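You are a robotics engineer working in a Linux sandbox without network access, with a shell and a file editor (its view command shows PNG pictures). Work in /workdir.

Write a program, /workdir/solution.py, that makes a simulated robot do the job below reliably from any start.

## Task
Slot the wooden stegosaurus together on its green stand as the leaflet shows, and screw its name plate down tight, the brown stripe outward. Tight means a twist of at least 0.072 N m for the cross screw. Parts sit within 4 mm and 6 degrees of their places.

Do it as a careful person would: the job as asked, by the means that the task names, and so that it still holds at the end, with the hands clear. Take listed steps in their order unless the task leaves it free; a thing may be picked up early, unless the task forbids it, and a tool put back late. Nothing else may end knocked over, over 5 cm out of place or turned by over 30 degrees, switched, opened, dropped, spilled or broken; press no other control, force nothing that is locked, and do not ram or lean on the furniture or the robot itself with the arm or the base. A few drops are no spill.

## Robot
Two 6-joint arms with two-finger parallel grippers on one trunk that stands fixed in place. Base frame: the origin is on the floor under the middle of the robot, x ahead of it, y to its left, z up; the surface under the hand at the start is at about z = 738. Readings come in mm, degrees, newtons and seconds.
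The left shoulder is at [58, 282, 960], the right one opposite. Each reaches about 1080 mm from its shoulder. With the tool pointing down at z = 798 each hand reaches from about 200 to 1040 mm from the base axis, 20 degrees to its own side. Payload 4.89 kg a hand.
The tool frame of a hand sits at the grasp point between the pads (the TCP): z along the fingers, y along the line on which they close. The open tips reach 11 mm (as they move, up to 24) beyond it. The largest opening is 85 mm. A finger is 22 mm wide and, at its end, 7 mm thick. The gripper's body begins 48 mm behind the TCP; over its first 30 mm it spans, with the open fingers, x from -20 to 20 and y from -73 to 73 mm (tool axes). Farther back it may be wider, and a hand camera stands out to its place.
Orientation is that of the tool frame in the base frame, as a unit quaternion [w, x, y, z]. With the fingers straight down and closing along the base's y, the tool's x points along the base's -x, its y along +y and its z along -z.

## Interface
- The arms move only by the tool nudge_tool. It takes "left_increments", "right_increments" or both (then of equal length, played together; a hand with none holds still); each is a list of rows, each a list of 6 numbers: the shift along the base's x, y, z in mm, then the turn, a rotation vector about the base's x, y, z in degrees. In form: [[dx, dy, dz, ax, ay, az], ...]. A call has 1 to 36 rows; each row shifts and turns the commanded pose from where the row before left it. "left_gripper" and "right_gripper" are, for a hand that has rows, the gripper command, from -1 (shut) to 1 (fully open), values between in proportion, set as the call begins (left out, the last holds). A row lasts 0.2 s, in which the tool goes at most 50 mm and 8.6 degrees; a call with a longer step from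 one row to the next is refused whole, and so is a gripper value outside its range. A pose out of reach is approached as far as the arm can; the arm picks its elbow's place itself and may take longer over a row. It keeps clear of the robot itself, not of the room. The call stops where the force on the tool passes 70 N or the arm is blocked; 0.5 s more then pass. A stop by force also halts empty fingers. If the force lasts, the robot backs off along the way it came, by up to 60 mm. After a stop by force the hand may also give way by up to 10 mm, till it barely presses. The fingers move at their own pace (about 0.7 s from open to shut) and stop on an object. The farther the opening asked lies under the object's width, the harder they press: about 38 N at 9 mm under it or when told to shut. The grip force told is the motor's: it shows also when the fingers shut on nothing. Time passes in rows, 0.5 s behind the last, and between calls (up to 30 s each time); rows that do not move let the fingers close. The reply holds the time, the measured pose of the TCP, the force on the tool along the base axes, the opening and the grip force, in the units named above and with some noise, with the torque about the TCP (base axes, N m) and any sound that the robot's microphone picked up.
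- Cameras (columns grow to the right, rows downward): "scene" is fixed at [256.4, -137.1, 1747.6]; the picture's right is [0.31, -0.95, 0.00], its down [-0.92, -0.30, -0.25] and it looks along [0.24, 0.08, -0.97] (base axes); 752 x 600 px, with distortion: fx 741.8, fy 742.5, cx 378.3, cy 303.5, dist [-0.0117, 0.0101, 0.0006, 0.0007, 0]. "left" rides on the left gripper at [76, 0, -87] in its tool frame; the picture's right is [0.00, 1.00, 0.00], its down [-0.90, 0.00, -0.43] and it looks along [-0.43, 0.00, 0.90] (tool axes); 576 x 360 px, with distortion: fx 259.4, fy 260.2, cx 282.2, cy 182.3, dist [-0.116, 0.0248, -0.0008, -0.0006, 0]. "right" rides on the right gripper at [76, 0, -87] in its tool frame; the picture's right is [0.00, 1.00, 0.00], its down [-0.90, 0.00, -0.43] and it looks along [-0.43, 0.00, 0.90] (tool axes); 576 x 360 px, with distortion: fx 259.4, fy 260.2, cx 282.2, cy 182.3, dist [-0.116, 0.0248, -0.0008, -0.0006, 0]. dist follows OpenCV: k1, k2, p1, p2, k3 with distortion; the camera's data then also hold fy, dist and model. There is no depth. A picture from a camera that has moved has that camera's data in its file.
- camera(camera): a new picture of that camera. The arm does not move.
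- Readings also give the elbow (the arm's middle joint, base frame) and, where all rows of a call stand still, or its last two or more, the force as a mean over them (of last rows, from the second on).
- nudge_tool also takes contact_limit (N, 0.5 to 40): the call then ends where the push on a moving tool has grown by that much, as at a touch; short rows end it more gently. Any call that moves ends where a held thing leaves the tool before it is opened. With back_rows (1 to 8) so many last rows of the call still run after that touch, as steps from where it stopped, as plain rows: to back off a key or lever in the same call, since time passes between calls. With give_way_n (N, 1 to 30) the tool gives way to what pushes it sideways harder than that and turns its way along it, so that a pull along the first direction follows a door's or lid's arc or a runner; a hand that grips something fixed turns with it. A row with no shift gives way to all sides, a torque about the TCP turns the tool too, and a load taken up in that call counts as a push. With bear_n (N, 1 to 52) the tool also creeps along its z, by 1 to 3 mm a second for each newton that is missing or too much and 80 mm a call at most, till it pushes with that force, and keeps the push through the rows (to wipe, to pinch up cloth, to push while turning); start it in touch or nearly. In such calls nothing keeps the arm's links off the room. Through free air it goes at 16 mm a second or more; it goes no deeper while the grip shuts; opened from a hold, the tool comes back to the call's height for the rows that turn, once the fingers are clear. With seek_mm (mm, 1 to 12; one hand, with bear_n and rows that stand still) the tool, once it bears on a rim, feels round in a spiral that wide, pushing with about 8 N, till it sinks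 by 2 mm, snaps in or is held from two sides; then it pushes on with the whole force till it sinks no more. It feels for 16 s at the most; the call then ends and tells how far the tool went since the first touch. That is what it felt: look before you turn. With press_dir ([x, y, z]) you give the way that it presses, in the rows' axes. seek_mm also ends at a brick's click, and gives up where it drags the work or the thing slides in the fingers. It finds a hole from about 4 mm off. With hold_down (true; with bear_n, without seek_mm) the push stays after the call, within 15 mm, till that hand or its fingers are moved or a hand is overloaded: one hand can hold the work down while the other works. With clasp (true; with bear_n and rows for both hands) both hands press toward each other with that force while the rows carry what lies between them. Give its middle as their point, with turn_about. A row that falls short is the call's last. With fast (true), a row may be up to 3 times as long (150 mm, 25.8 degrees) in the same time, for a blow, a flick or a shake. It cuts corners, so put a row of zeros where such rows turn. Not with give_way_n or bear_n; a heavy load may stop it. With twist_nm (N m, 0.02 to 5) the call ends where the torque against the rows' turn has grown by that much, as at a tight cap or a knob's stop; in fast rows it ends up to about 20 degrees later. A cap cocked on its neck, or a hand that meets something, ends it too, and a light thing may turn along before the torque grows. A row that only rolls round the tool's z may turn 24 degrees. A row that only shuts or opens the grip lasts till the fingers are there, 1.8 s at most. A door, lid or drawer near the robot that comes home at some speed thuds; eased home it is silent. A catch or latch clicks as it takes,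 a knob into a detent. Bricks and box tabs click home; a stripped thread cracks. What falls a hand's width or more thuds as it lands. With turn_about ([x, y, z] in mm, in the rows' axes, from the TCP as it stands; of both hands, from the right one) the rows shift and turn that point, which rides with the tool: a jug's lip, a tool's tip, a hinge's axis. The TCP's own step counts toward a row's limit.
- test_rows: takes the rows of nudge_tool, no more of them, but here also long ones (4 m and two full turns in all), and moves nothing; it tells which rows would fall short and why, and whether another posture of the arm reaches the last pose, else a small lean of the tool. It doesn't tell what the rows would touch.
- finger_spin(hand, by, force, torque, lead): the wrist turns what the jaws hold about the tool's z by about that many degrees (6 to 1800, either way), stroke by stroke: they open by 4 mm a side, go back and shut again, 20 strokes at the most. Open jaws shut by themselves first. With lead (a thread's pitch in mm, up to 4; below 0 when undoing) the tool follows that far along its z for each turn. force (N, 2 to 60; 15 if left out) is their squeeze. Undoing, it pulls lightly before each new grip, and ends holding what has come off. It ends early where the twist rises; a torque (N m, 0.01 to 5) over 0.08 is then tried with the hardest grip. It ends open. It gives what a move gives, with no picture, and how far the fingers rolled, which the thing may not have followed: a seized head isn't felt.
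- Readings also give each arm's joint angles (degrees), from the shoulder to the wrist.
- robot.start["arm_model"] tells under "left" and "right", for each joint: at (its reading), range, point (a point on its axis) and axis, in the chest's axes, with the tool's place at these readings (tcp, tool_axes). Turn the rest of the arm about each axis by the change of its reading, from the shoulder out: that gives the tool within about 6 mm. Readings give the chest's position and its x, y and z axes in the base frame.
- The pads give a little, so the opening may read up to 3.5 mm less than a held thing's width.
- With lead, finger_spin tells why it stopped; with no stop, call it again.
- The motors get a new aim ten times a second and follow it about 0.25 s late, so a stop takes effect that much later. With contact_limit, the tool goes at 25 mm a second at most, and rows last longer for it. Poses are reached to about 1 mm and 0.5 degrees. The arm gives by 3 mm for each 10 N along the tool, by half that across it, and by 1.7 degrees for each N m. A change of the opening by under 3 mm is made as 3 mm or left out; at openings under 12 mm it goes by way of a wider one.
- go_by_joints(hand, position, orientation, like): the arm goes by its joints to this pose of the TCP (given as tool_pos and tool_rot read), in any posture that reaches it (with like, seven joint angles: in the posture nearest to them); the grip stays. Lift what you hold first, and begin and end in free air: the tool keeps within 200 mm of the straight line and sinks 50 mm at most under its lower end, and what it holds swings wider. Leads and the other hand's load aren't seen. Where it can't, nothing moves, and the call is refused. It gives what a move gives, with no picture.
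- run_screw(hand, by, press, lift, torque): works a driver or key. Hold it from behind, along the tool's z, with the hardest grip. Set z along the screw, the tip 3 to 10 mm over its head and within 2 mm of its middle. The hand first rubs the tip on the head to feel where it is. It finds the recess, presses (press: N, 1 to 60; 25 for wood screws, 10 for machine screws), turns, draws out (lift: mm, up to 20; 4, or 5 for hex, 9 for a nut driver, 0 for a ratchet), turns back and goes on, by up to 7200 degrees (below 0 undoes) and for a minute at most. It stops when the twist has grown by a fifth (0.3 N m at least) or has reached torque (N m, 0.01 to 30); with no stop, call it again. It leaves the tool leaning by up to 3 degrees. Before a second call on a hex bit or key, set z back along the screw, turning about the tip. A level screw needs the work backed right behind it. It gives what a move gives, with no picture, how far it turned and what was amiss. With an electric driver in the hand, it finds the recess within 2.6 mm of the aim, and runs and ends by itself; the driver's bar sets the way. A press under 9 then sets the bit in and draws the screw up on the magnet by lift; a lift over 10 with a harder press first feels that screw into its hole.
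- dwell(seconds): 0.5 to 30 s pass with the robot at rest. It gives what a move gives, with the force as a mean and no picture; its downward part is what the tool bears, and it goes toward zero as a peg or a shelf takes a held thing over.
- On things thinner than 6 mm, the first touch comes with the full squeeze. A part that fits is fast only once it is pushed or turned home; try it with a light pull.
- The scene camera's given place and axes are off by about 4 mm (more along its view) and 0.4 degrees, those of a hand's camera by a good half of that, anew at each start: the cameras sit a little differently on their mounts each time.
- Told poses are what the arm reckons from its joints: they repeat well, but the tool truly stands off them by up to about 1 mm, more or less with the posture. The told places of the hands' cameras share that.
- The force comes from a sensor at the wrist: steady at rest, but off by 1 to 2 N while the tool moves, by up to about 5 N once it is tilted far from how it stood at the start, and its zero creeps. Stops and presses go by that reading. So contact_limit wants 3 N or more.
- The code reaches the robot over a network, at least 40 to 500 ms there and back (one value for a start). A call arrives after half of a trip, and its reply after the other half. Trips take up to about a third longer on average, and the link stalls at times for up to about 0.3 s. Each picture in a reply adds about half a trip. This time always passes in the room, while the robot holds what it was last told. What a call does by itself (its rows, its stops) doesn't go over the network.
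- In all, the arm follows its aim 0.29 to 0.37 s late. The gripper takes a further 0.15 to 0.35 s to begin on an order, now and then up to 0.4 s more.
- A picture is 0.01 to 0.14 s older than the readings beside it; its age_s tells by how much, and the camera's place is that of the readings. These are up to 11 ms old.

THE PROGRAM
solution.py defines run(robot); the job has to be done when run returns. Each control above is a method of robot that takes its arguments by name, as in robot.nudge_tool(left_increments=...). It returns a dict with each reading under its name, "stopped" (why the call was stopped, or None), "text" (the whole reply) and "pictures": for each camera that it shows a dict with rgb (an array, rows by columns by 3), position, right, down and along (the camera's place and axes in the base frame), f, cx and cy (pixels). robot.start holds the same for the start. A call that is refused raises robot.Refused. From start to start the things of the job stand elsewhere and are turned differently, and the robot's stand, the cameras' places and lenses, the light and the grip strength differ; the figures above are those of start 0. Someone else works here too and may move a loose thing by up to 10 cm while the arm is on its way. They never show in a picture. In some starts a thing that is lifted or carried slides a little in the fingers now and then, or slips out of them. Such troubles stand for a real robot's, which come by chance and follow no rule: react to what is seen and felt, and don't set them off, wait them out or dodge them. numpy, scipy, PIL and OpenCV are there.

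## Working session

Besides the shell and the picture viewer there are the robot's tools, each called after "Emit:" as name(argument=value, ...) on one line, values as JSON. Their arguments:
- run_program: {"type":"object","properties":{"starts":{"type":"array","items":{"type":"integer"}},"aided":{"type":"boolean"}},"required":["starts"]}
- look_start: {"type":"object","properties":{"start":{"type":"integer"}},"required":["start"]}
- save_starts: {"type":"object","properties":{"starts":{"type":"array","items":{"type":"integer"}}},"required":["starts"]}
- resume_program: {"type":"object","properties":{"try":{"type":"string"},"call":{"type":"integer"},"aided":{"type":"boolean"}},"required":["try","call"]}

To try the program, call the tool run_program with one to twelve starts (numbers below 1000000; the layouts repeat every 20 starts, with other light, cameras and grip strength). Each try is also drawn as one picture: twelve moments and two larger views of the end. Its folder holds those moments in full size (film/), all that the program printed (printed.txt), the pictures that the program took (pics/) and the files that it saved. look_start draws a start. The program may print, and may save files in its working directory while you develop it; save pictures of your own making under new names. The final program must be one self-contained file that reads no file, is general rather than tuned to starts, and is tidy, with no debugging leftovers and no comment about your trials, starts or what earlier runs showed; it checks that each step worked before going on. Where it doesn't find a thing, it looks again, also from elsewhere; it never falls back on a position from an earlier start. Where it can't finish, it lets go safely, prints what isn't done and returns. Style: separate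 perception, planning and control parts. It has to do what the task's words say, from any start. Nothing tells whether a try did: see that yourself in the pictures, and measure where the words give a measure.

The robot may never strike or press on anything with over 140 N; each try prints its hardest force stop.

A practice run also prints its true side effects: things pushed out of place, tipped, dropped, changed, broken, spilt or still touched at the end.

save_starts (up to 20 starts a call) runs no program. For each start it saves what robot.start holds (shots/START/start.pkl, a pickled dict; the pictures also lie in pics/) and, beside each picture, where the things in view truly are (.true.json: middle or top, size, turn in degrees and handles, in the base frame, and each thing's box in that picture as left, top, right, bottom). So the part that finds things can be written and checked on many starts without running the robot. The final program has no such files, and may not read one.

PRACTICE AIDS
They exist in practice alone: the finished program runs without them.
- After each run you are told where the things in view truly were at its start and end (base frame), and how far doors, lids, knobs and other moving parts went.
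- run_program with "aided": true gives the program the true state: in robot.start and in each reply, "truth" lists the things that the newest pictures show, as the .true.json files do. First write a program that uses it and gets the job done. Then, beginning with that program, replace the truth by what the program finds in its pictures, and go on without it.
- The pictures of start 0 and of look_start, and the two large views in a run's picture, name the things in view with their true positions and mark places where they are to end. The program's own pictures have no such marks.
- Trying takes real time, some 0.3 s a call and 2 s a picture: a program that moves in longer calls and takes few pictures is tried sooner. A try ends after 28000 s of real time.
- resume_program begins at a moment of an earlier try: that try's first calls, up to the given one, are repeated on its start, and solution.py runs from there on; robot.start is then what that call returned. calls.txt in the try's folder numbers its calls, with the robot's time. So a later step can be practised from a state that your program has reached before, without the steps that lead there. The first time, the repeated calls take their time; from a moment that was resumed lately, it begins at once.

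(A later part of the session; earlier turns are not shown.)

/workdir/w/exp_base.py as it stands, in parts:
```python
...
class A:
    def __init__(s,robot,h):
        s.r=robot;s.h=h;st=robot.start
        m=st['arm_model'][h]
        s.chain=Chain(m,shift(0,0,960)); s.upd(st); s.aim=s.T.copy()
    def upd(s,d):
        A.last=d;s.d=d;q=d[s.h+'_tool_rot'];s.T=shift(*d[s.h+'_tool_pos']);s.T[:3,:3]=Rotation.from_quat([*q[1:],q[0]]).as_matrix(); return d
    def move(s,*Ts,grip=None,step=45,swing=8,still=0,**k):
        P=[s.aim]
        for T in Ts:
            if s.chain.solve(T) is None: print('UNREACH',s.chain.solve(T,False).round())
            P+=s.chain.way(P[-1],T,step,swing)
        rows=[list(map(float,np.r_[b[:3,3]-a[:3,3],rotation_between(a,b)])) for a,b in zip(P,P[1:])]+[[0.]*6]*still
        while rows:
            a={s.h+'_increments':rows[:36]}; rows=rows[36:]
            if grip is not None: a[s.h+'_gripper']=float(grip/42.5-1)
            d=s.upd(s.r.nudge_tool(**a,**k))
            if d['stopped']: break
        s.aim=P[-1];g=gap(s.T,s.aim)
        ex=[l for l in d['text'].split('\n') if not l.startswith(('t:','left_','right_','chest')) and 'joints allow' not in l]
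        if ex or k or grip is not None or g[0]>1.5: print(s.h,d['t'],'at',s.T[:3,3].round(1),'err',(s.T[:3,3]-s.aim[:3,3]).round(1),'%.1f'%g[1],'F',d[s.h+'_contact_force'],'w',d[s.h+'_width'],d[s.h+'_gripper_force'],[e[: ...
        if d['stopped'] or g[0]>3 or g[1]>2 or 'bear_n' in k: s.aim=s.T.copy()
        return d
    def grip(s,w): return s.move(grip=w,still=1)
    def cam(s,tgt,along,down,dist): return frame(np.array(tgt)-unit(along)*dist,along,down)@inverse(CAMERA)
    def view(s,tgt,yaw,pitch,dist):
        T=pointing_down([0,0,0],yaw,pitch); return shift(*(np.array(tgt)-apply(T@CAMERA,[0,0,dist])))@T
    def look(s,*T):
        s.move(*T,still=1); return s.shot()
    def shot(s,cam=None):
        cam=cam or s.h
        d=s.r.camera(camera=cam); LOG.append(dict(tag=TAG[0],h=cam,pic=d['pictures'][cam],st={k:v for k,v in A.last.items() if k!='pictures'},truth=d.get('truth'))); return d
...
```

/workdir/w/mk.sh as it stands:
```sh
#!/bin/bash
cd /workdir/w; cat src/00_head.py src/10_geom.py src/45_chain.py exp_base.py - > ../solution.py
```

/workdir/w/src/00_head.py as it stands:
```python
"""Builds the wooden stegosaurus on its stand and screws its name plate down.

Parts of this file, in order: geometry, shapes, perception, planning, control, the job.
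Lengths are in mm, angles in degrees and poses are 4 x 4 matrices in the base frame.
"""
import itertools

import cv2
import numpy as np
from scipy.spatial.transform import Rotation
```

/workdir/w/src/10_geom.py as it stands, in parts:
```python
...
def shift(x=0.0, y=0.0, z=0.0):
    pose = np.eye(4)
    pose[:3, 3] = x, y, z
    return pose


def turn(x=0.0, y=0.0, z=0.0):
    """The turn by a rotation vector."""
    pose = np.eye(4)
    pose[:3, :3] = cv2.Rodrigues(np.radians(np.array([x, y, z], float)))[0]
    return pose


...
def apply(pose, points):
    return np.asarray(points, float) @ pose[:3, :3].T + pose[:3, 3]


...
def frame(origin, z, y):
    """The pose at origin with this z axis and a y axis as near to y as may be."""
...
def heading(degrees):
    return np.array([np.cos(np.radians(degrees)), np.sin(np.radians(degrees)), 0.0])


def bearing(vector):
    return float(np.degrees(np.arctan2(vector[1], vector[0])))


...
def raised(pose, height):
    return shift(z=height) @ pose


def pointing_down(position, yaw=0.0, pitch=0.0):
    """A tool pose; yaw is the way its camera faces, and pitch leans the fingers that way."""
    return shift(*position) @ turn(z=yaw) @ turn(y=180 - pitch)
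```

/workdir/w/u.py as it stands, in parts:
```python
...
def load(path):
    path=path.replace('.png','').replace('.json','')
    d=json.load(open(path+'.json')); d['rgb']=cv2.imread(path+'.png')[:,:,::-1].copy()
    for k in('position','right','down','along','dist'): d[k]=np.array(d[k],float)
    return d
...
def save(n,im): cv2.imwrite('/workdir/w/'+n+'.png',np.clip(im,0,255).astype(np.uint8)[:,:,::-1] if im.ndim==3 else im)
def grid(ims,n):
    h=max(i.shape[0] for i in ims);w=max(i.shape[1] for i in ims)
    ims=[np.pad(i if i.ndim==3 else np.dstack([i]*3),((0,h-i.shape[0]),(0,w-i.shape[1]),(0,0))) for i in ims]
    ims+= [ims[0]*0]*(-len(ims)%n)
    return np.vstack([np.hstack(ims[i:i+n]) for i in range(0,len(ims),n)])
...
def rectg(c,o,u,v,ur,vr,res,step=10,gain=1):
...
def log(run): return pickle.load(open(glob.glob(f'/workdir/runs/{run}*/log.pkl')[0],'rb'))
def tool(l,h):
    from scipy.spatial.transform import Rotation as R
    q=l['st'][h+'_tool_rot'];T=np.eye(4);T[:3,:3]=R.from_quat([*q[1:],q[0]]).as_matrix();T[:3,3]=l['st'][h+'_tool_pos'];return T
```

View /workdir/w/a.png

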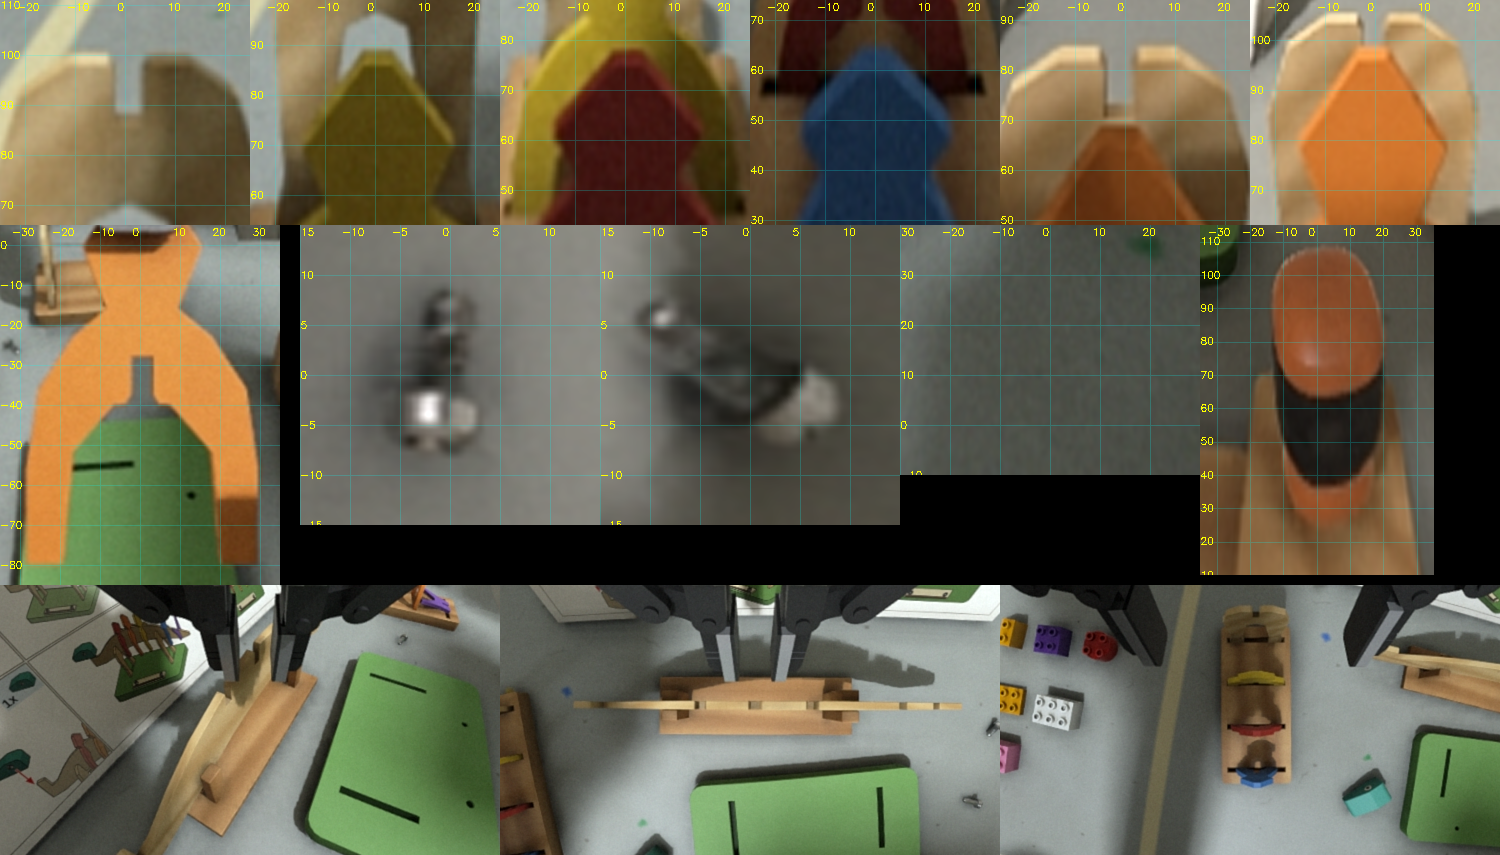

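```bash
cd /workdir/w; ./mk.sh <<'E'
def go(robot):
    L=A(robot,'left');R=A(robot,'right')
    home={L:pointing_down([450,330,1030]),R:pointing_down([450,-380,1030])}
    L.move(home[L]);R.move(home[R])
    S=np.array([450,-30,980.])
    def fetch(n,H,top,yaw,dep,w=22):
        TAG[0]=n;print('==',n)
        G=pointing_down(np.array(top,float)+[0,0,24.4-dep],yaw)
        H.move(raised(G,170),raised(G,50),grip=w); H.shot(); H.move(G,step=10,contact_limit=8); H.grip(0); H.move(raised(G,25),step=5); H.shot(); H.move(raised(G,190)); return G
    def show(H,B,off,views):
        sg=1 if H is R else -1
        T=shift(*S)@turn(x=45*sg)@turn(y=180)@shift(z=-off); H.move(T)
        for rot,dx,d in views:
            al=apply(turn(*T[:3,2]*rot),-T[:3,1]*sg)
            B.look(B.cam(S+T[:3,0]*dx,al,[1,0,0],d))
        return T
    G=fetch('bone',R,[560,-30,833],90,22)
    TAG[0]='rest'; R.move(home[R])
    for yaw,pit in ((0,20),(0,-25)): L.look(L.view([560,-26,775],yaw,pit,200))
    L.move(home[L]);TAG[0]='bone'
    show(R,L,40,[(0,-90,190),(0,0,190),(0,70,190),(0,0,260)])
    L.move(home[L])
    R.move(raised(G,190),raised(G,30)); R.move(G,step=3,contact_limit=6);R.grip(22);R.move(raised(G,150));R.move(home[R],grip=85)
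    TAG[0]='head'
    L.look(L.view([408,76,752],0,0,190))
    t=[t for t in L.shot()['truth'] if t['name']=='dinosaur head'][0]
    L.look(L.view(t['centre'],t['yaw']+90,20,190))
    G=fetch('head',L,np.array(t['centre'])+[0,0,12],t['yaw'],10,40)
    T=show(L,R,25,[(0,0,165)])
    L.move(shift(*S)@turn(z=25)@turn(x=-90)@turn(y=180)@shift(z=-25))
    R.look(R.cam(S,[0.35,1,0],[1,0,0],160))
    R.move(home[R]); L.move(raised(G,190),raised(G,1));L.grip(40);L.move(raised(G,190));L.move(home[L],grip=85)
    G=fetch('driver',R,[300,-218,842],90,30,60)
    T=show(R,L,55,[(0,0,175)]); R.move(T@turn(z=90)); L.shot();R.move(T@turn(z=45)); L.shot()
    L.move(home[L]);R.move(raised(G,190),raised(G,40));R.move(G,step=4,contact_limit=6);R.grip(60);R.move(raised(G,150))
    TAG[0]='screw';print('== screw')
    c=np.array([466.6,-233.7,741]);G=pointing_down(c+heading(84)*10.5+[0,0,24.4],84)
    R.move(raised(G,190),grip=85);R.look(R.view(c,84,-25,150));R.look(raised(G,30));R.grip(16);R.shot()
    R.move(raised(G,-3),step=2,contact_limit=4);R.move(raised(R.T,.8));R.shot();R.grip(0);R.shot();R.move(raised(G,25),step=5);R.shot();R.move(raised(G,190))
    TA=frame(S,[0,1,-1],[-1,0,0]);TA=TA@shift(z=-20);R.move(TA);R.shot()
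    print(TA.round(2))
    top=apply(TA,[18.3,0,20.2]);d=TA[:3,:3]@[-.978,0,.208]
    TB=frame(top+d*(3.5-24.4),d,[0,1,-1])
    L.move(TB@shift(z=-100),grip=20);L.shot();L.look(TB@shift(z=-40));L.look(TB@shift(z=-15));R.shot()
    L.move(TB,step=2,contact_limit=4);L.shot();R.shot();L.grip(0);L.shot();R.shot();R.grip(20);L.move(TB@shift(z=-25),step=4);L.shot();R.shot();R.shot('scene')
E
```

```text
(no output)
```

Emit:
run_program(starts=[6], aided=true)

```text
start 6: the program ran to its end; ended at 189 s after 107 calls; force stops 2, the hardest at 101 N; side effects: none; picture: runs/007_start6/film.png
truly, at the start (base frame, mm): dinosaur stand middle [439.0, -73.0, 749.0], turned -86.0 degrees; short leg frame middle [509.0, -323.0, 787.0], turned 6.0 degrees; tall leg frame middle [550.0, 232.0, 795.0], turned 12.0 degrees; red rib middle [460.0, 212.0, 784.0], turned 12.0 degrees; orange rib middle [463.0, -327.0, 794.0], turned 6.0 degrees; yellow rib middle [505.0, 222.0, 789.0], turned 12.0 degrees; blue rib middle [416.0, 202.0, 777.0], turned 12.0 degrees; tail spike piece middle [418.0, -332.0, 769.0], turned 6.0 degrees; dinosaur backbone middle [560.0, -40.0, 793.0], turned -90.0 degrees; dinosaur head middle [408.0, 76.0, 752.0], turned -47.0 degrees; name plate middle [308.0, -10.0, 763.0], turned -92.0 degrees; cross screw middle [467.0, -234.0, 744.0], turned 23.0 degrees; cross screw middle [537.0, -257.0, 744.0], turned 137.0 degrees; backbone rest middle [560.0, -26.0, 771.0], turned -90.0 degrees; slotted stand middle [483.0, 217.0, 748.0], turned -78.0 degrees; stegosaurus leaflet middle [737.0, -47.0, 873.0], turned -90.0 degrees
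truly, at the end (base frame, mm): dinosaur stand middle [439.0, -73.0, 749.0], turned -86.0 degrees; short leg frame middle [509.0, -323.0, 787.0], turned 6.0 degrees; tall leg frame middle [550.0, 232.0, 795.0], turned 12.0 degrees; red rib middle [460.0, 212.0, 784.0], turned 12.0 degrees; orange rib middle [463.0, -327.0, 794.0], turned 6.0 degrees; yellow rib middle [505.0, 222.0, 789.0], turned 12.0 degrees; blue rib middle [416.0, 202.0, 777.0], turned 12.0 degrees; tail spike piece middle [418.0, -332.0, 769.0], turned 6.0 degrees; dinosaur backbone middle [560.0, -41.0, 793.0], turned -90.0 degrees; dinosaur head middle [408.0, 77.0, 752.0], turned -47.0 degrees; name plate middle [306.0, -10.0, 763.0], turned -91.0 degrees; cross screw middle [367.0, -304.0, 744.0], turned 170.0 degrees; backbone rest middle [560.0, -27.0, 771.0], turned -90.0 degrees; stubby screwdriver middle [302.0, -213.0, 793.0], turned 68.0 degrees; fittings stand middle [305.0, -106.0, 759.0], turned -91.0 degrees; stegosaurus leaflet middle [737.0, -47.0, 873.0], turned -90.0 degrees
```

```bash
cd /workdir; cat runs/007*/out.txt | awk '/== driver/{p=1} p||!/\[\]$/' | cut -c1-300;  cd w; python3 -c "
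from u import *
L=log('007')
print([(i,l['tag'],l['h'][0]) for i,l in enumerate(L) if i==0 or L[i-1]['tag']!=l['tag']],len(L))
save('a',grid([l['pic']['rgb'][::-1,::-1][:260,138:438] for l in L[-18:-1]],6))
"
```

```text
== bone
right 51.0 at [561.6 -29.3 849.3] err [ 1.6  0.7 13.9] 0.3 F [-0.2, -0.2, 0.4] w 4.9 29.5 ["stopped in row 8 (right hand): the force on the tool changed by as much as was asked; the commanded pose now lies on the row's line, as far along as the tool got"]
== head
UNREACH [ -6.  20. 116.  46.  12. -90.]
== driver
right 109.7 at [ 298.  -219.7  885.2] err [-2.  -1.7 -1.2] 0.4 F [-0.2, -0.1, 0.2] w 59.9 0.1 []
right 113.0 at [ 298.4 -219.5  834.9] err [-1.6 -1.5 -1.5] 0.3 F [0.4, 0.0, 0.4] w 59.9 0.1 []
right 114.7 at [ 298.6 -219.5  835.2] err [-1.4 -1.5 -1.2] 0.4 F [0.5, 0.0, 0.5] w 35.6 31.8 []
right 116.7 at [ 298.1 -219.5  859.7] err [-1.9 -1.5 -1.7] 0.4 F [-0.3, -0.1, -1.5] w 35.6 31.2 []
right 118.9 at [ 298.5 -219.6 1024.9] err [-1.5 -1.6 -1.5] 0.4 F [-0.6, 0.3, -1.5] w 35.6 32.1 []
right 122.5 at [ 448.1  -70.4 1017.1] err [-1.9 -1.5 -1.8] 0.4 F [0.3, -2.3, -1.3] w 35.6 32.1 []
right 142.1 at [ 300.8 -217.7  865. ] err [ 0.8  0.3 28.6] 0.1 F [0.3, -0.6, -1.4] w 35.6 31.4 ["stopped in row 5 (right hand): the force on the tool changed by as much as was asked; the commanded pose now lies on the row's line, as far along as the tool got"]
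right 143.7 at [ 300.6 -217.7  865. ] err [-0.2  0.   0. ] 0.0 F [0.0, -1.0, -0.4] w 60.5 0.0 []
== screw
right 147.0 at [ 467.5 -222.9  955.2] err [-0.2  0.4 -0.2] 0.4 F [-0.3, 0.1, -0.1] w 85.1 0.1 []
right 153.6 at [ 466.9 -222.4  796.2] err [-0.8  0.9  0.8] 0.2 F [0.1, 0.1, -0.6] w 16.0 0.0 []
right 158.6 at [ 467.1 -222.3  765. ] err [-0.6  1.   2.6] 0.2 F [-0.5, -0.3, 0.2] w 16.4 0.0 ["stopped in row 17 (right hand): the force on the tool changed by as much as was asked; the commanded pose now lies on the row's line, as far along as the tool got"]
right 162.0 at [ 466.9 -222.4  765.9] err [-0.2 -0.1  0.1] 0.0 F [-0.3, -0.4, 0.1] w 4.0 27.6 []
[[ 0.0000e+00 -1.0000e+00  0.0000e+00  4.5000e+02]
 [-7.1000e-01  0.0000e+00  7.1000e-01 -4.4140e+01]
 [-7.1000e-01  0.0000e+00 -7.1000e-01  9.9414e+02]
 [ 0.0000e+00  0.0000e+00  0.0000e+00  1.0000e+00]]
UNREACH [ 54. 100.  -7. -35. 120. -68.]
left 173.6 at [456.6  23.3 948.6] err [  6.6 167.5  47.5] 59.8 F [-3.2, 1.8, -0.2] w 20.0 0.1 ['left hand out of reach, approached as far as the arm can: row 18 (row 18: joint 3 at its end (1 is at the shoulder); short by 14.0 mm and 5.0 degrees)', 'stops so far: 1, the hardest at 101 N', 'stopped i
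UNREACH [ 52.  94.   3. -33. 121. -67.]
left 175.8 at [468.1  -1.4 954.5] err [18.1 92.5 20.7] 46.9 F [-4.3, 4.3, 3.0] w 16.0 0.0 ['left hand out of reach, approached as far as the arm can: row 3 (row 3: joint 3 at its end (1 is at the shoulder); short by 13.0 mm and 6.0 degrees)', 'stops so far: 2, the hardest at 101 N', 'stopped in row 
UNREACH [ 51.  90.   9. -30. 122. -66.]
left 177.4 at [465.4  -1.4 954.2] err [15.4 71.5  6.8] 44.6 F [-0.4, 7.3, 0.4] w 15.7 0.0 ['left hand out of reach, approached as far as the arm can: row 1 (row 1: joint 3 at its end (1 is at the shoulder); short by 10.0 mm and 6.0 degrees)', 'stops so far: 2, the hardest at 101 N']
UNREACH [ 50.  88.  13. -29. 122. -66.]
left 179.7 at [464.5  -1.7 954.2] err [14.5 58.6 -1.3] 43.3 F [1.6, 8.9, 1.5] w 15.7 0.0 ['left hand out of reach, approached as far as the arm can: row 2 (row 2: joint 3 at its end (1 is at the shoulder); short by 3.0 mm and 1.0 degrees)', 'stops so far: 2, the hardest at 101 N']
left 182.2 at [462.9  -2.2 954.3] err [-1.6 -0.5  0.1] 0.3 F [0.7, 3.2, 4.7] w 0.0 25.7 ['stops so far: 2, the hardest at 101 N']
right 185.9 at [448.5 -82.2 979. ] err [ -1.5 -38.1 -15.1] 3.7 F [-4.4, -5.0, -2.4] w 19.3 0.1 ['heard: thud', 'stops so far: 2, the hardest at 101 N']
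UNREACH [ 51.  92.   7. -31. 122. -67.]
left 187.1 at [463.7  -2.3 953.6] err [13.7 79.  11.7] 42.6 F [1.4, 6.5, 3.0] w 0.0 25.8 ['left hand out of reach, approached as far as the arm can: row 1 (row 1: joint 3 at its end (1 is at the shoulder); short by 3.0 mm and 1.0 degrees)', 'stops so far: 2, the hardest at 101 N']
[(0, 'bone', 'r'), (2, 'rest', 'l'), (4, 'bone', 'l'), (8, 'head', 'l'), (15, 'driver', 'r'), (20, 'screw', 'r')] 38
```

View /workdir/w/a.png

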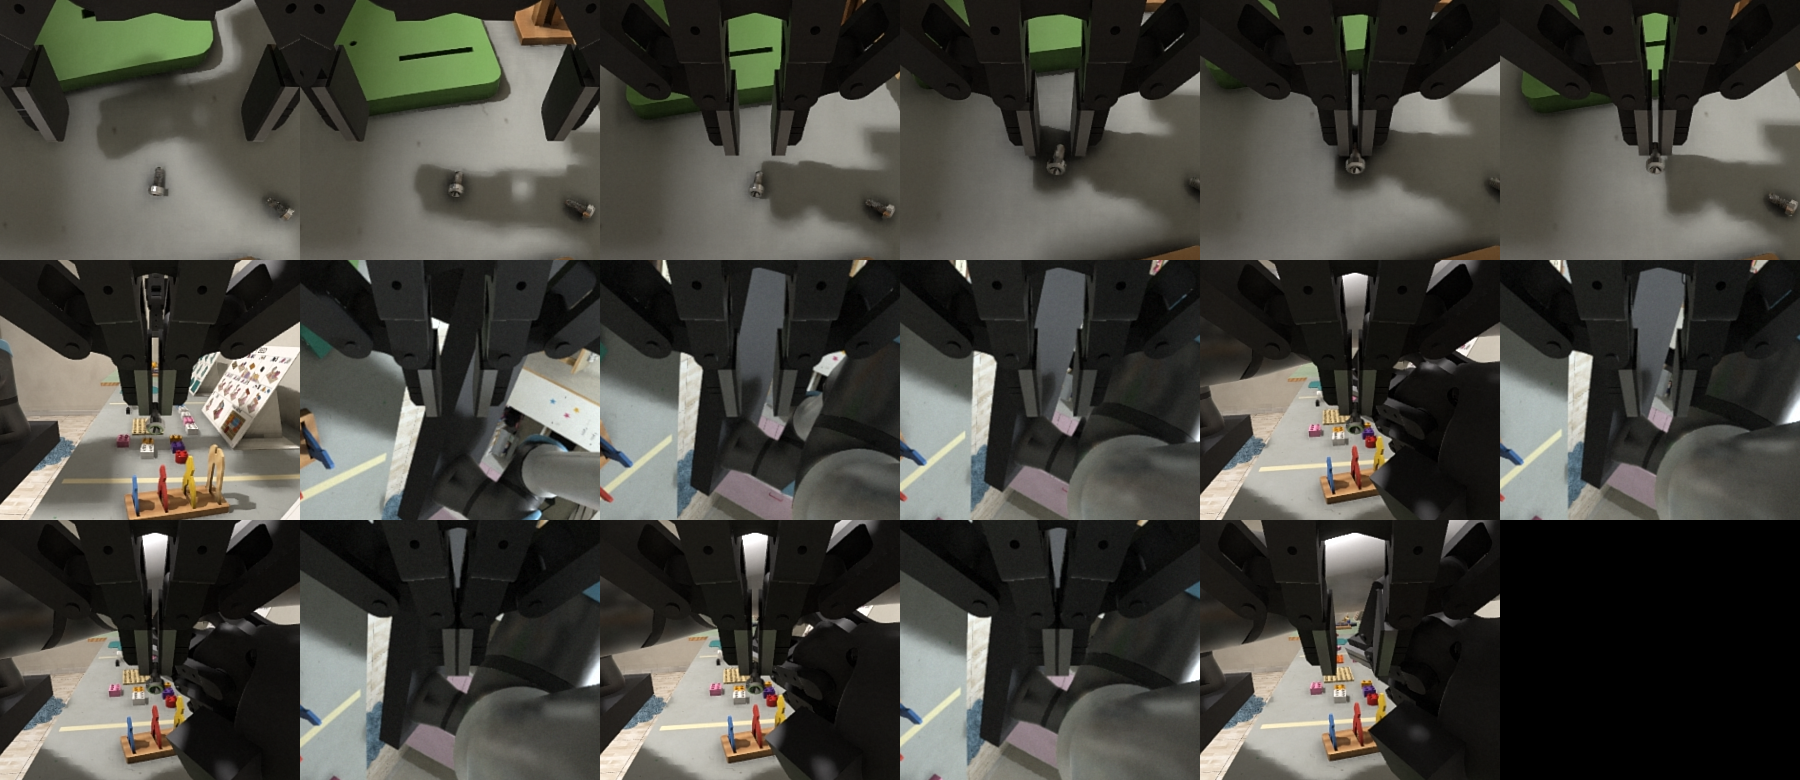

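```bash
cd /workdir; awk '$2>160 && $2<175' runs/007*/calls.txt | tr '\n' ';'; cd w; sed -i "s/print('UNREACH',s.chain.solve(T,False).round())/raise Exception(('UNREACH',s.chain.solve(T,False).round()))/; s/m=st\['arm_model'\]\[h\]/m=st.get('arm_model',MODEL)[h]/" exp_base.py; python3 -c "
import pickle
print('MODEL=',pickle.load(open('../shots/6/start.pkl','rb'))['arm_model'])" >> exp_base.py
./mk.sh <<'E'
def go(robot):
    L=A(robot,'left');R=A(robot,'right');print(robot.start.keys())
    home={L:pointing_down([450,330,1030]),R:pointing_down([450,-380,1030])}
    S=np.array([450,-30,980.])
    TA=frame(S,[0,1,-1],[1,0,0]);TA=TA@shift(z=-20)
    if TA[2,0]<0: TA=TA@turn(z=180)
    R.move(TA);R.shot()
    top=apply(TA,[18.3,0,20.2]);d=TA[:3,:3]@[-.978,0,.208]
    TB=frame(top+d*(3.5-24.4),d,[0,1,-1])
    L.move(TB@shift(z=-100),grip=20);L.shot();L.look(TB@shift(z=-40));L.look(TB@shift(z=-15));R.shot()
    L.move(TB,step=2,contact_limit=4);L.shot();R.shot();L.grip(0);L.shot();R.shot();R.grip(20);L.move(TB@shift(z=-25),step=4);L.shot();R.shot()
E
python3 -c "
from u import *
L=log('007')
ims=[]
for i,r in ((4,(-150,0)),(5,(-80,80)),(6,(0,170))):
    l=L[i];T=tool(l,'right');ims.append(rectg(l['pic'],T[:3,3]+T[:3,1]*2.5+T[:3,2]*24.4,T[:3,0],-T[:3,2],r,(-65,30),.2))
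l=L[13];T=tool(l,'left');h=[rectg(l['pic'],T[:3,3]-T[:3,1]*11+T[:3,2]*24.4,T[:3,0],-T[:3,2],(-30,30),(-20,20),.17)]
l=L[14];T=tool(l,'left');h+=[rectg(l['pic'],T[:3,3]+T[:3,2]*37.4,T[:3,0],T[:3,1],(-30,30),(-20,20),.17,gain=1.5)]
ims.append(np.vstack(h))
d=[]
for i in (17,18,19):
    l=L[i];T=tool(L[17],'right');d.append(rectg(l['pic'],T[:3,3],T[:3,2],T[:3,0],(-15,100),(-28,28),.22))
a=grid(ims,2);d=np.hstack(d)
save('a',np.vstack([a,np.pad(d,((0,0),(0,a.shape[1]-d.shape[1]),(0,0)))]))
"
```

```text
82 160.1 s camera;83 162.0 s nudge_tool;84 162.3 s camera;85 164.4 s nudge_tool;86 164.7 s camera;87 166.6 s nudge_tool;88 168.7 s nudge_tool;89 169.0 s camera;90 173.6 s nudge_tool;91 173.9 s camera;
```

View /workdir/w/a.png

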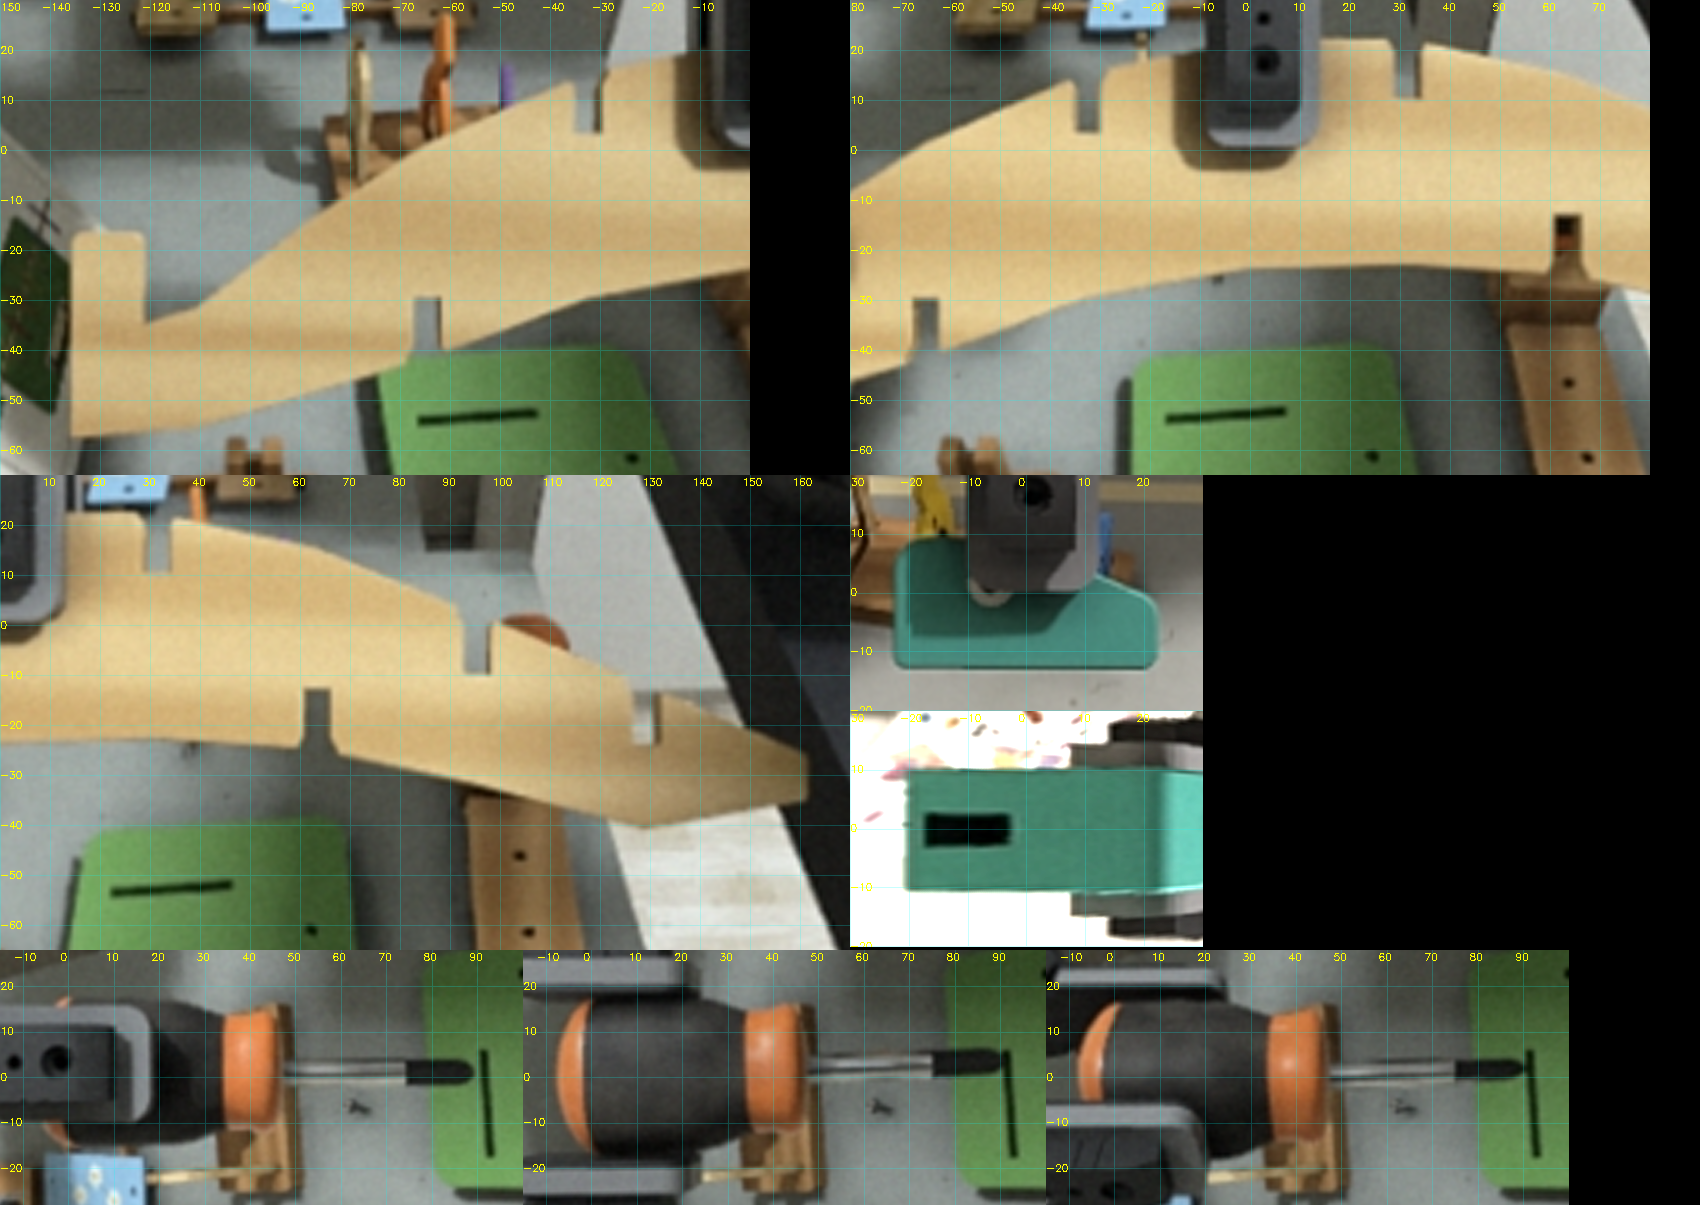

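Emit:
resume_program(try="007_start6", call=87, aided=true)

```text
start 6: the program ran to its end; ended at 191 s after 19 calls; force stops 0; side effects: dino screw is still touched; picture: runs/008_start6/film.png
truly, at the start (base frame, mm): dinosaur stand middle [439.0, -73.0, 749.0], turned -86.0 degrees; short leg frame middle [509.0, -323.0, 787.0], turned 6.0 degrees; tall leg frame middle [550.0, 232.0, 795.0], turned 12.0 degrees; red rib middle [460.0, 212.0, 784.0], turned 12.0 degrees; orange rib middle [463.0, -327.0, 794.0], turned 6.0 degrees; yellow rib middle [505.0, 222.0, 789.0], turned 12.0 degrees; blue rib middle [416.0, 202.0, 777.0], turned 12.0 degrees; tail spike piece middle [418.0, -332.0, 769.0], turned 6.0 degrees; dinosaur backbone middle [560.0, -40.0, 793.0], turned -90.0 degrees; dinosaur head middle [408.0, 76.0, 752.0], turned -47.0 degrees; name plate middle [308.0, -10.0, 763.0], turned -92.0 degrees; cross screw middle [467.0, -234.0, 744.0], turned 23.0 degrees; cross screw middle [537.0, -257.0, 744.0], turned 137.0 degrees; backbone rest middle [560.0, -26.0, 771.0], turned -90.0 degrees; slotted stand middle [483.0, 217.0, 748.0], turned -78.0 degrees; stegosaurus leaflet middle [737.0, -47.0, 873.0], turned -90.0 degrees
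truly, at the end (base frame, mm): dinosaur stand middle [439.0, -73.0, 749.0], turned -86.0 degrees; short leg frame middle [509.0, -323.0, 787.0], turned 6.0 degrees; tall leg frame middle [550.0, 232.0, 795.0], turned 12.0 degrees; red rib middle [460.0, 212.0, 784.0], turned 12.0 degrees; orange rib middle [463.0, -327.0, 794.0], turned 6.0 degrees; yellow rib middle [505.0, 222.0, 789.0], turned 12.0 degrees; blue rib middle [416.0, 202.0, 777.0], turned 12.0 degrees; tail spike piece middle [418.0, -332.0, 769.0], turned 6.0 degrees; dinosaur backbone middle [560.0, -41.0, 793.0], turned -90.0 degrees; dinosaur head middle [408.0, 77.0, 752.0], turned -47.0 degrees; name plate middle [306.0, -10.0, 763.0], turned -91.0 degrees; cross screw middle [450.0, -8.0, 1008.0], turned -114.0 degrees; cross screw middle [537.0, -257.0, 744.0], turned 137.0 degrees; backbone rest middle [560.0, -27.0, 771.0], turned -90.0 degrees; stubby screwdriver middle [302.0, -213.0, 793.0], turned 68.0 degrees; fittings stand middle [305.0, -106.0, 759.0], turned -91.0 degrees
```

```bash
cd /workdir; cat runs/008*/out.txt | cut -c1-500;  cd w; python3 -c "
from u import *
L=log('008')
save('a',grid([cv2.resize(l['pic']['rgb'][::-1,::-1][90:210,233:353],None,fx=2.2,fy=2.2,interpolation=cv2.INTER_CUBIC) for l in L],6))
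print([[(t['centre'],t['tilt']) for t in l['truth'] if 'cross' in t['name'] and t['centre'][2]>800] for l in L])
"
```

```text
dict_keys(['stopped', 'text', 't', 'left_tool_pos', 'left_tool_rot', 'left_contact_force', 'left_torque', 'left_width', 'left_gripper_force', 'left_joint angles', 'left_elbow', 'right_tool_pos', 'right_tool_rot', 'right_contact_force', 'right_torque', 'right_width', 'right_gripper_force', 'right_joint angles', 'right_elbow', "right joints allow a turn about the tool's z of", 'chest position', 'chest axes', 'truth', 'pictures', 'arm_model'])
left 175.0 at [ 449.9   49.1 1094.6] err [-0.1  0.2  0.4] 0.4 F [0.7, 0.3, -0.7] w 20.0 0.0 []
left 182.4 at [ 450.2   -5.2 1010.4] err [0.2 0.3 0.1] 0.3 F [0.6, 0.2, -0.5] w 20.0 0.2 []
left 185.2 at [ 450.2   -5.4 1010.5] err [0.2 0.1 0.2] 0.2 F [0.5, -1.0, 0.5] w 9.2 31.7 []
right 187.7 at [451.1 -43.9 993.7] err [ 1.1  0.2 -0.4] 0.3 F [0.0, -2.4, -0.6] w 20.0 0.2 []
[[([451.0, -21.0, 988.0], 36)], [([451.0, -21.0, 988.0], 36)], [([451.0, -21.0, 988.0], 36)], [([451.0, -21.0, 988.0], 36)], [([451.0, -21.0, 988.0], 36)], [([451.0, -21.0, 988.0], 36)], [([451.0, -21.0, 988.0], 36)], [([451.0, -21.0, 987.0], 37)], [([451.0, -21.0, 987.0], 37)], [([450.0, -8.0, 1008.0], 37)], [([450.0, -8.0, 1008.0], 37)]]
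```

View /workdir/w/a.png

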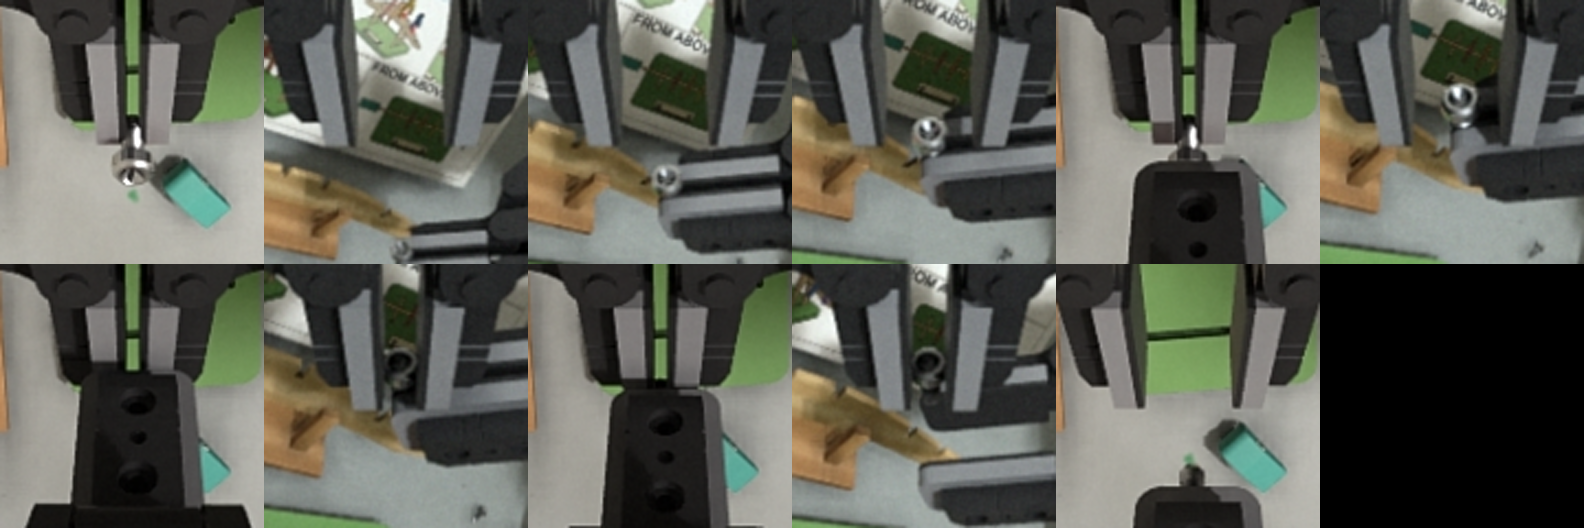

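```bash
cd /workdir/w; sed -i "/^MODEL=/d; s/st.get('arm_model',MODEL)\[h\]/st['arm_model'][h]/" exp_base.py; python3 - <<'E'
s=open('exp_base.py').read()
s=s.replace("    def grip(s,w)","""    def call(s,f,**k):
        d=s.upd(getattr(s.r,f)(hand=s.h,**k)); s.aim=s.T.copy()
        print(f,k,d['t'],s.T[:3,3].round(1),s.T[:3,2].round(3),'yaw %.0f'%bearing(-s.T[:3,0]),d[s.h+'_width'],d[s.h+'_torque'],{a:b for a,b in d.items() if not a.startswith(('left_','right_','chest','text','truth','pictures')) and 'allow' not in a}); return d
    def tr(s,*n):
        print('  TR',[(t['name'][:7],t['centre'],t['yaw'],t['tilt']) for t in s.shot()['truth'] if any(k in t['name'] for k in n)])
    def grip(s,w)""")
open('exp_base.py','w').write(s)
E
./mk.sh <<'E'
def go(robot):
    L=A(robot,'left');R=A(robot,'right')
    home={L:pointing_down([450,330,1030]),R:pointing_down([450,-380,1030])}
    L.move(L.aim@shift(z=-80),home[L])
    ST=shift(439,-73,757)@turn(z=-85.6)
    G=pointing_down([306,-10,765+24.2-3.2],89)
    R.move(raised(G,170),raised(G,40),grip=36);R.shot();R.move(G,step=8,contact_limit=5);R.grip(0);R.shot();R.move(raised(G,60))
    P=pointing_down(apply(ST,[0,-43,4+24.2-3.2]),94.4)
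    R.move(raised(P,60),raised(P,5),still=1);R.shot();R.move(raised(P,-2),step=1,contact_limit=4);R.grip(36);R.move(raised(P,40));R.tr('plate','stand');R.move(raised(P,160),home[R],grip=85)
    H=pointing_down(apply(ST,[-38,-43,4+24.4+12.5]),0)
    L.move(raised(H,150),raised(H,5),still=1);L.tr('cross')
    R.look(R.view(apply(ST,[-38,-43,10]),90,35,190))
    L.move(raised(H,1));L.move(still=5,bear_n=5,seek_mm=2.5);R.tr('cross','plate','dinosaur stand');L.shot()
    L.call('finger_spin',by=360,force=15,lead=.8,torque=.03);R.tr('cross','plate');L.shot()
    L.call('finger_spin',by=720,force=15,lead=.8,torque=.03);R.tr('cross','plate');L.shot()
    L.move(raised(L.aim,30));R.tr('cross');L.shot()
E
```

```text
(no output)
```

```bash
cd /workdir; ls -d runs/008*; tail -2 runs/008*/calls.txt
```

```text
runs/008_start6
105 190.3 s camera
106 190.8 s camera
```

Emit:
resume_program(try="008_start6", call=104, aided=true)

```text
start 6: the program ran to its end; ended at 309 s after 31 calls; force stops 0; side effects: none; picture: runs/009_start6/film.png
truly, at the start (base frame, mm): dinosaur stand middle [439.0, -73.0, 749.0], turned -86.0 degrees; short leg frame middle [509.0, -323.0, 787.0], turned 6.0 degrees; tall leg frame middle [550.0, 232.0, 795.0], turned 12.0 degrees; red rib middle [460.0, 212.0, 784.0], turned 12.0 degrees; orange rib middle [463.0, -327.0, 794.0], turned 6.0 degrees; yellow rib middle [505.0, 222.0, 789.0], turned 12.0 degrees; blue rib middle [416.0, 202.0, 777.0], turned 12.0 degrees; tail spike piece middle [418.0, -332.0, 769.0], turned 6.0 degrees; dinosaur backbone middle [560.0, -40.0, 793.0], turned -90.0 degrees; dinosaur head middle [408.0, 76.0, 752.0], turned -47.0 degrees; name plate middle [308.0, -10.0, 763.0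], turned -92.0 degrees; cross screw middle [467.0, -234.0, 744.0], turned 23.0 degrees; cross screw middle [537.0, -257.0, 744.0], turned 137.0 degrees; backbone rest middle [560.0, -26.0, 771.0], turned -90.0 degrees; slotted stand middle [483.0, 217.0, 748.0], turned -78.0 degrees; stegosaurus leaflet middle [737.0, -47.0, 873.0], turned -90.0 degrees
truly, at the end (base frame, mm): dinosaur stand middle [438.0, -73.0, 749.0], turned -86.0 degrees; tall leg frame middle [550.0, 232.0, 795.0], turned 12.0 degrees; red rib middle [460.0, 212.0, 784.0], turned 12.0 degrees; yellow rib middle [505.0, 222.0, 789.0], turned 12.0 degrees; blue rib middle [416.0, 202.0, 777.0], turned 12.0 degrees; dinosaur backbone middle [560.0, -41.0, 793.0], turned -90.0 degrees; dinosaur head middle [408.0, 77.0, 752.0], turned -47.0 degrees; name plate middle [395.0, -76.0, 759.0], turned -86.0 degrees; cross screw middle [393.0, -38.0, 759.0], turned -110.0 degrees; cross screw middle [537.0, -257.0, 744.0], turned 137.0 degrees; fittings stand middle [305.0, -106.0, 759.0], turned -91.0 degrees; stubby screwdriver middle [302.0, -213.0, 793.0], turned 68.0 degrees; backbone rest middle [560.0, -27.0, 771.0], turned -90.0 degrees; slotted stand middle [483.0, 217.0, 748.0], turned -78.0 degrees; stegosaurus leaflet middle [737.0, -47.0, 873.0], turned -90.0 degrees
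```

```bash
cd /workdir; cat runs/009*/out.txt | cut -c1-600; tail -3 runs/009*/calls.txt; cd w; python3 -c "
from u import *
L=log('009')
save('a',grid([cv2.resize(l['pic']['rgb'][::-1,::-1][70:270,193:393],None,fx=1.5,fy=1.5,interpolation=cv2.INTER_CUBIC) for l in L[2:]],6))
"
```

```text
right 199.0 at [304.5 -11.1 825.7] err [-1.5 -1.1 -0.3] 0.3 F [-0.3, -0.4, 0.3] w 36.0 0.0 []
right 202.1 at [304.9 -10.9 785.6] err [-1.1 -0.9 -0.4] 0.3 F [0.1, -0.1, 0.1] w 36.0 0.1 []
right 203.9 at [305.  -10.9 785.6] err [-1.  -0.9 -0.4] 0.3 F [0.0, -0.8, 0.4] w 22.0 32.1 []
right 208.0 at [394.6 -77.2 786.7] err [-1.5 -0.9 -0.3] 0.4 F [-0.2, -0.1, 0.1] w 22.0 32.0 []
right 210.9 at [395.3 -77.4 781.5] err [-0.8 -1.1  1.5] 0.4 F [-0.4, 0.2, -0.3] w 22.0 32.0 ["stopped in row 7 (right hand): the force on the tool changed by as much as was asked; the commanded pose now lies on the row's line, as far along as the tool got"]
right 212.5 at [395.4 -77.4 781.5] err [0.1 0.  0. ] 0.0 F [0.0, 0.6, -0.1] w 36.0 0.0 []
  TR [('dinosau', [439.0, -73.0, 749.0], -86.0, 0), ('name pl', [395.0, -76.0, 759.0], -86.0, 0), ('fitting', [305.0, -106.0, 759.0], -91.0, 0), ('slotted', [483.0, 217.0, 748.0], -78.0, 0)]
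right 218.0 at [ 449.9 -379.3 1029.4] err [-0.1  0.7 -0.6] 0.5 F [-0.4, 0.0, -0.1] w 85.1 0.0 []
  TR [('cross s', [394.0, -38.0, 776.0], -110.0, 3), ('cross s', [537.0, -257.0, 744.0], 137.0, 77)]
left 232.4 at [391.5 -37.5 789.3] err [-1.7  0.9 -9.6] 0.4 F [0.0, 0.2, 1.0] w 8.8 31.4 ['the left tool went since the first touch: [-2.0, 0.0, -7.1]', 'stopped in row 5 (left hand): it sank and bears again, or is held from two sides; the commanded pose is now the measured one']
  TR [('dinosau', [438.0, -72.0, 749.0], -86.0, 0), ('name pl', [395.0, -75.0, 759.0], -85.0, 0), ('cross s', [392.0, -38.0, 762.0], -111.0, 0), ('cross s', [537.0, -257.0, 744.0], 137.0, 77)]
finger_spin {'by': 360, 'force': 15, 'lead': 0.8, 'torque': 0.03} 254.1 [392.2 -37.8 788.8] [-0.004 -0.004 -1.   ] yaw 180 14.4 [-0.01, 0.02, 0.01] {'stopped': None, 't': 254.1, 'fingers rolled': 360.0, 'strokes': 3}
  TR [('name pl', [395.0, -76.0, 759.0], -86.0, 0), ('cross s', [393.0, -38.0, 761.0], -111.0, 0), ('cross s', [537.0, -257.0, 744.0], 137.0, 77)]
finger_spin {'by': 720, 'force': 15, 'lead': 0.8, 'torque': 0.03} 306.0 [392.1 -38.5 787.6] [-0.012  0.006 -1.   ] yaw -180 14.4 [0.03, 0.02, -0.01] {'stopped': None, 't': 306.0, 'fingers rolled': 720.0, 'strokes': 5}
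  TR [('name pl', [395.0, -76.0, 759.0], -86.0, 0), ('cross s', [393.0, -38.0, 759.0], -110.0, 0)]
  TR [('cross s', [393.0, -38.0, 759.0], -110.0, 0)]
133 308.2 s nudge_tool
134 308.6 s camera
135 309.1 s camera
```

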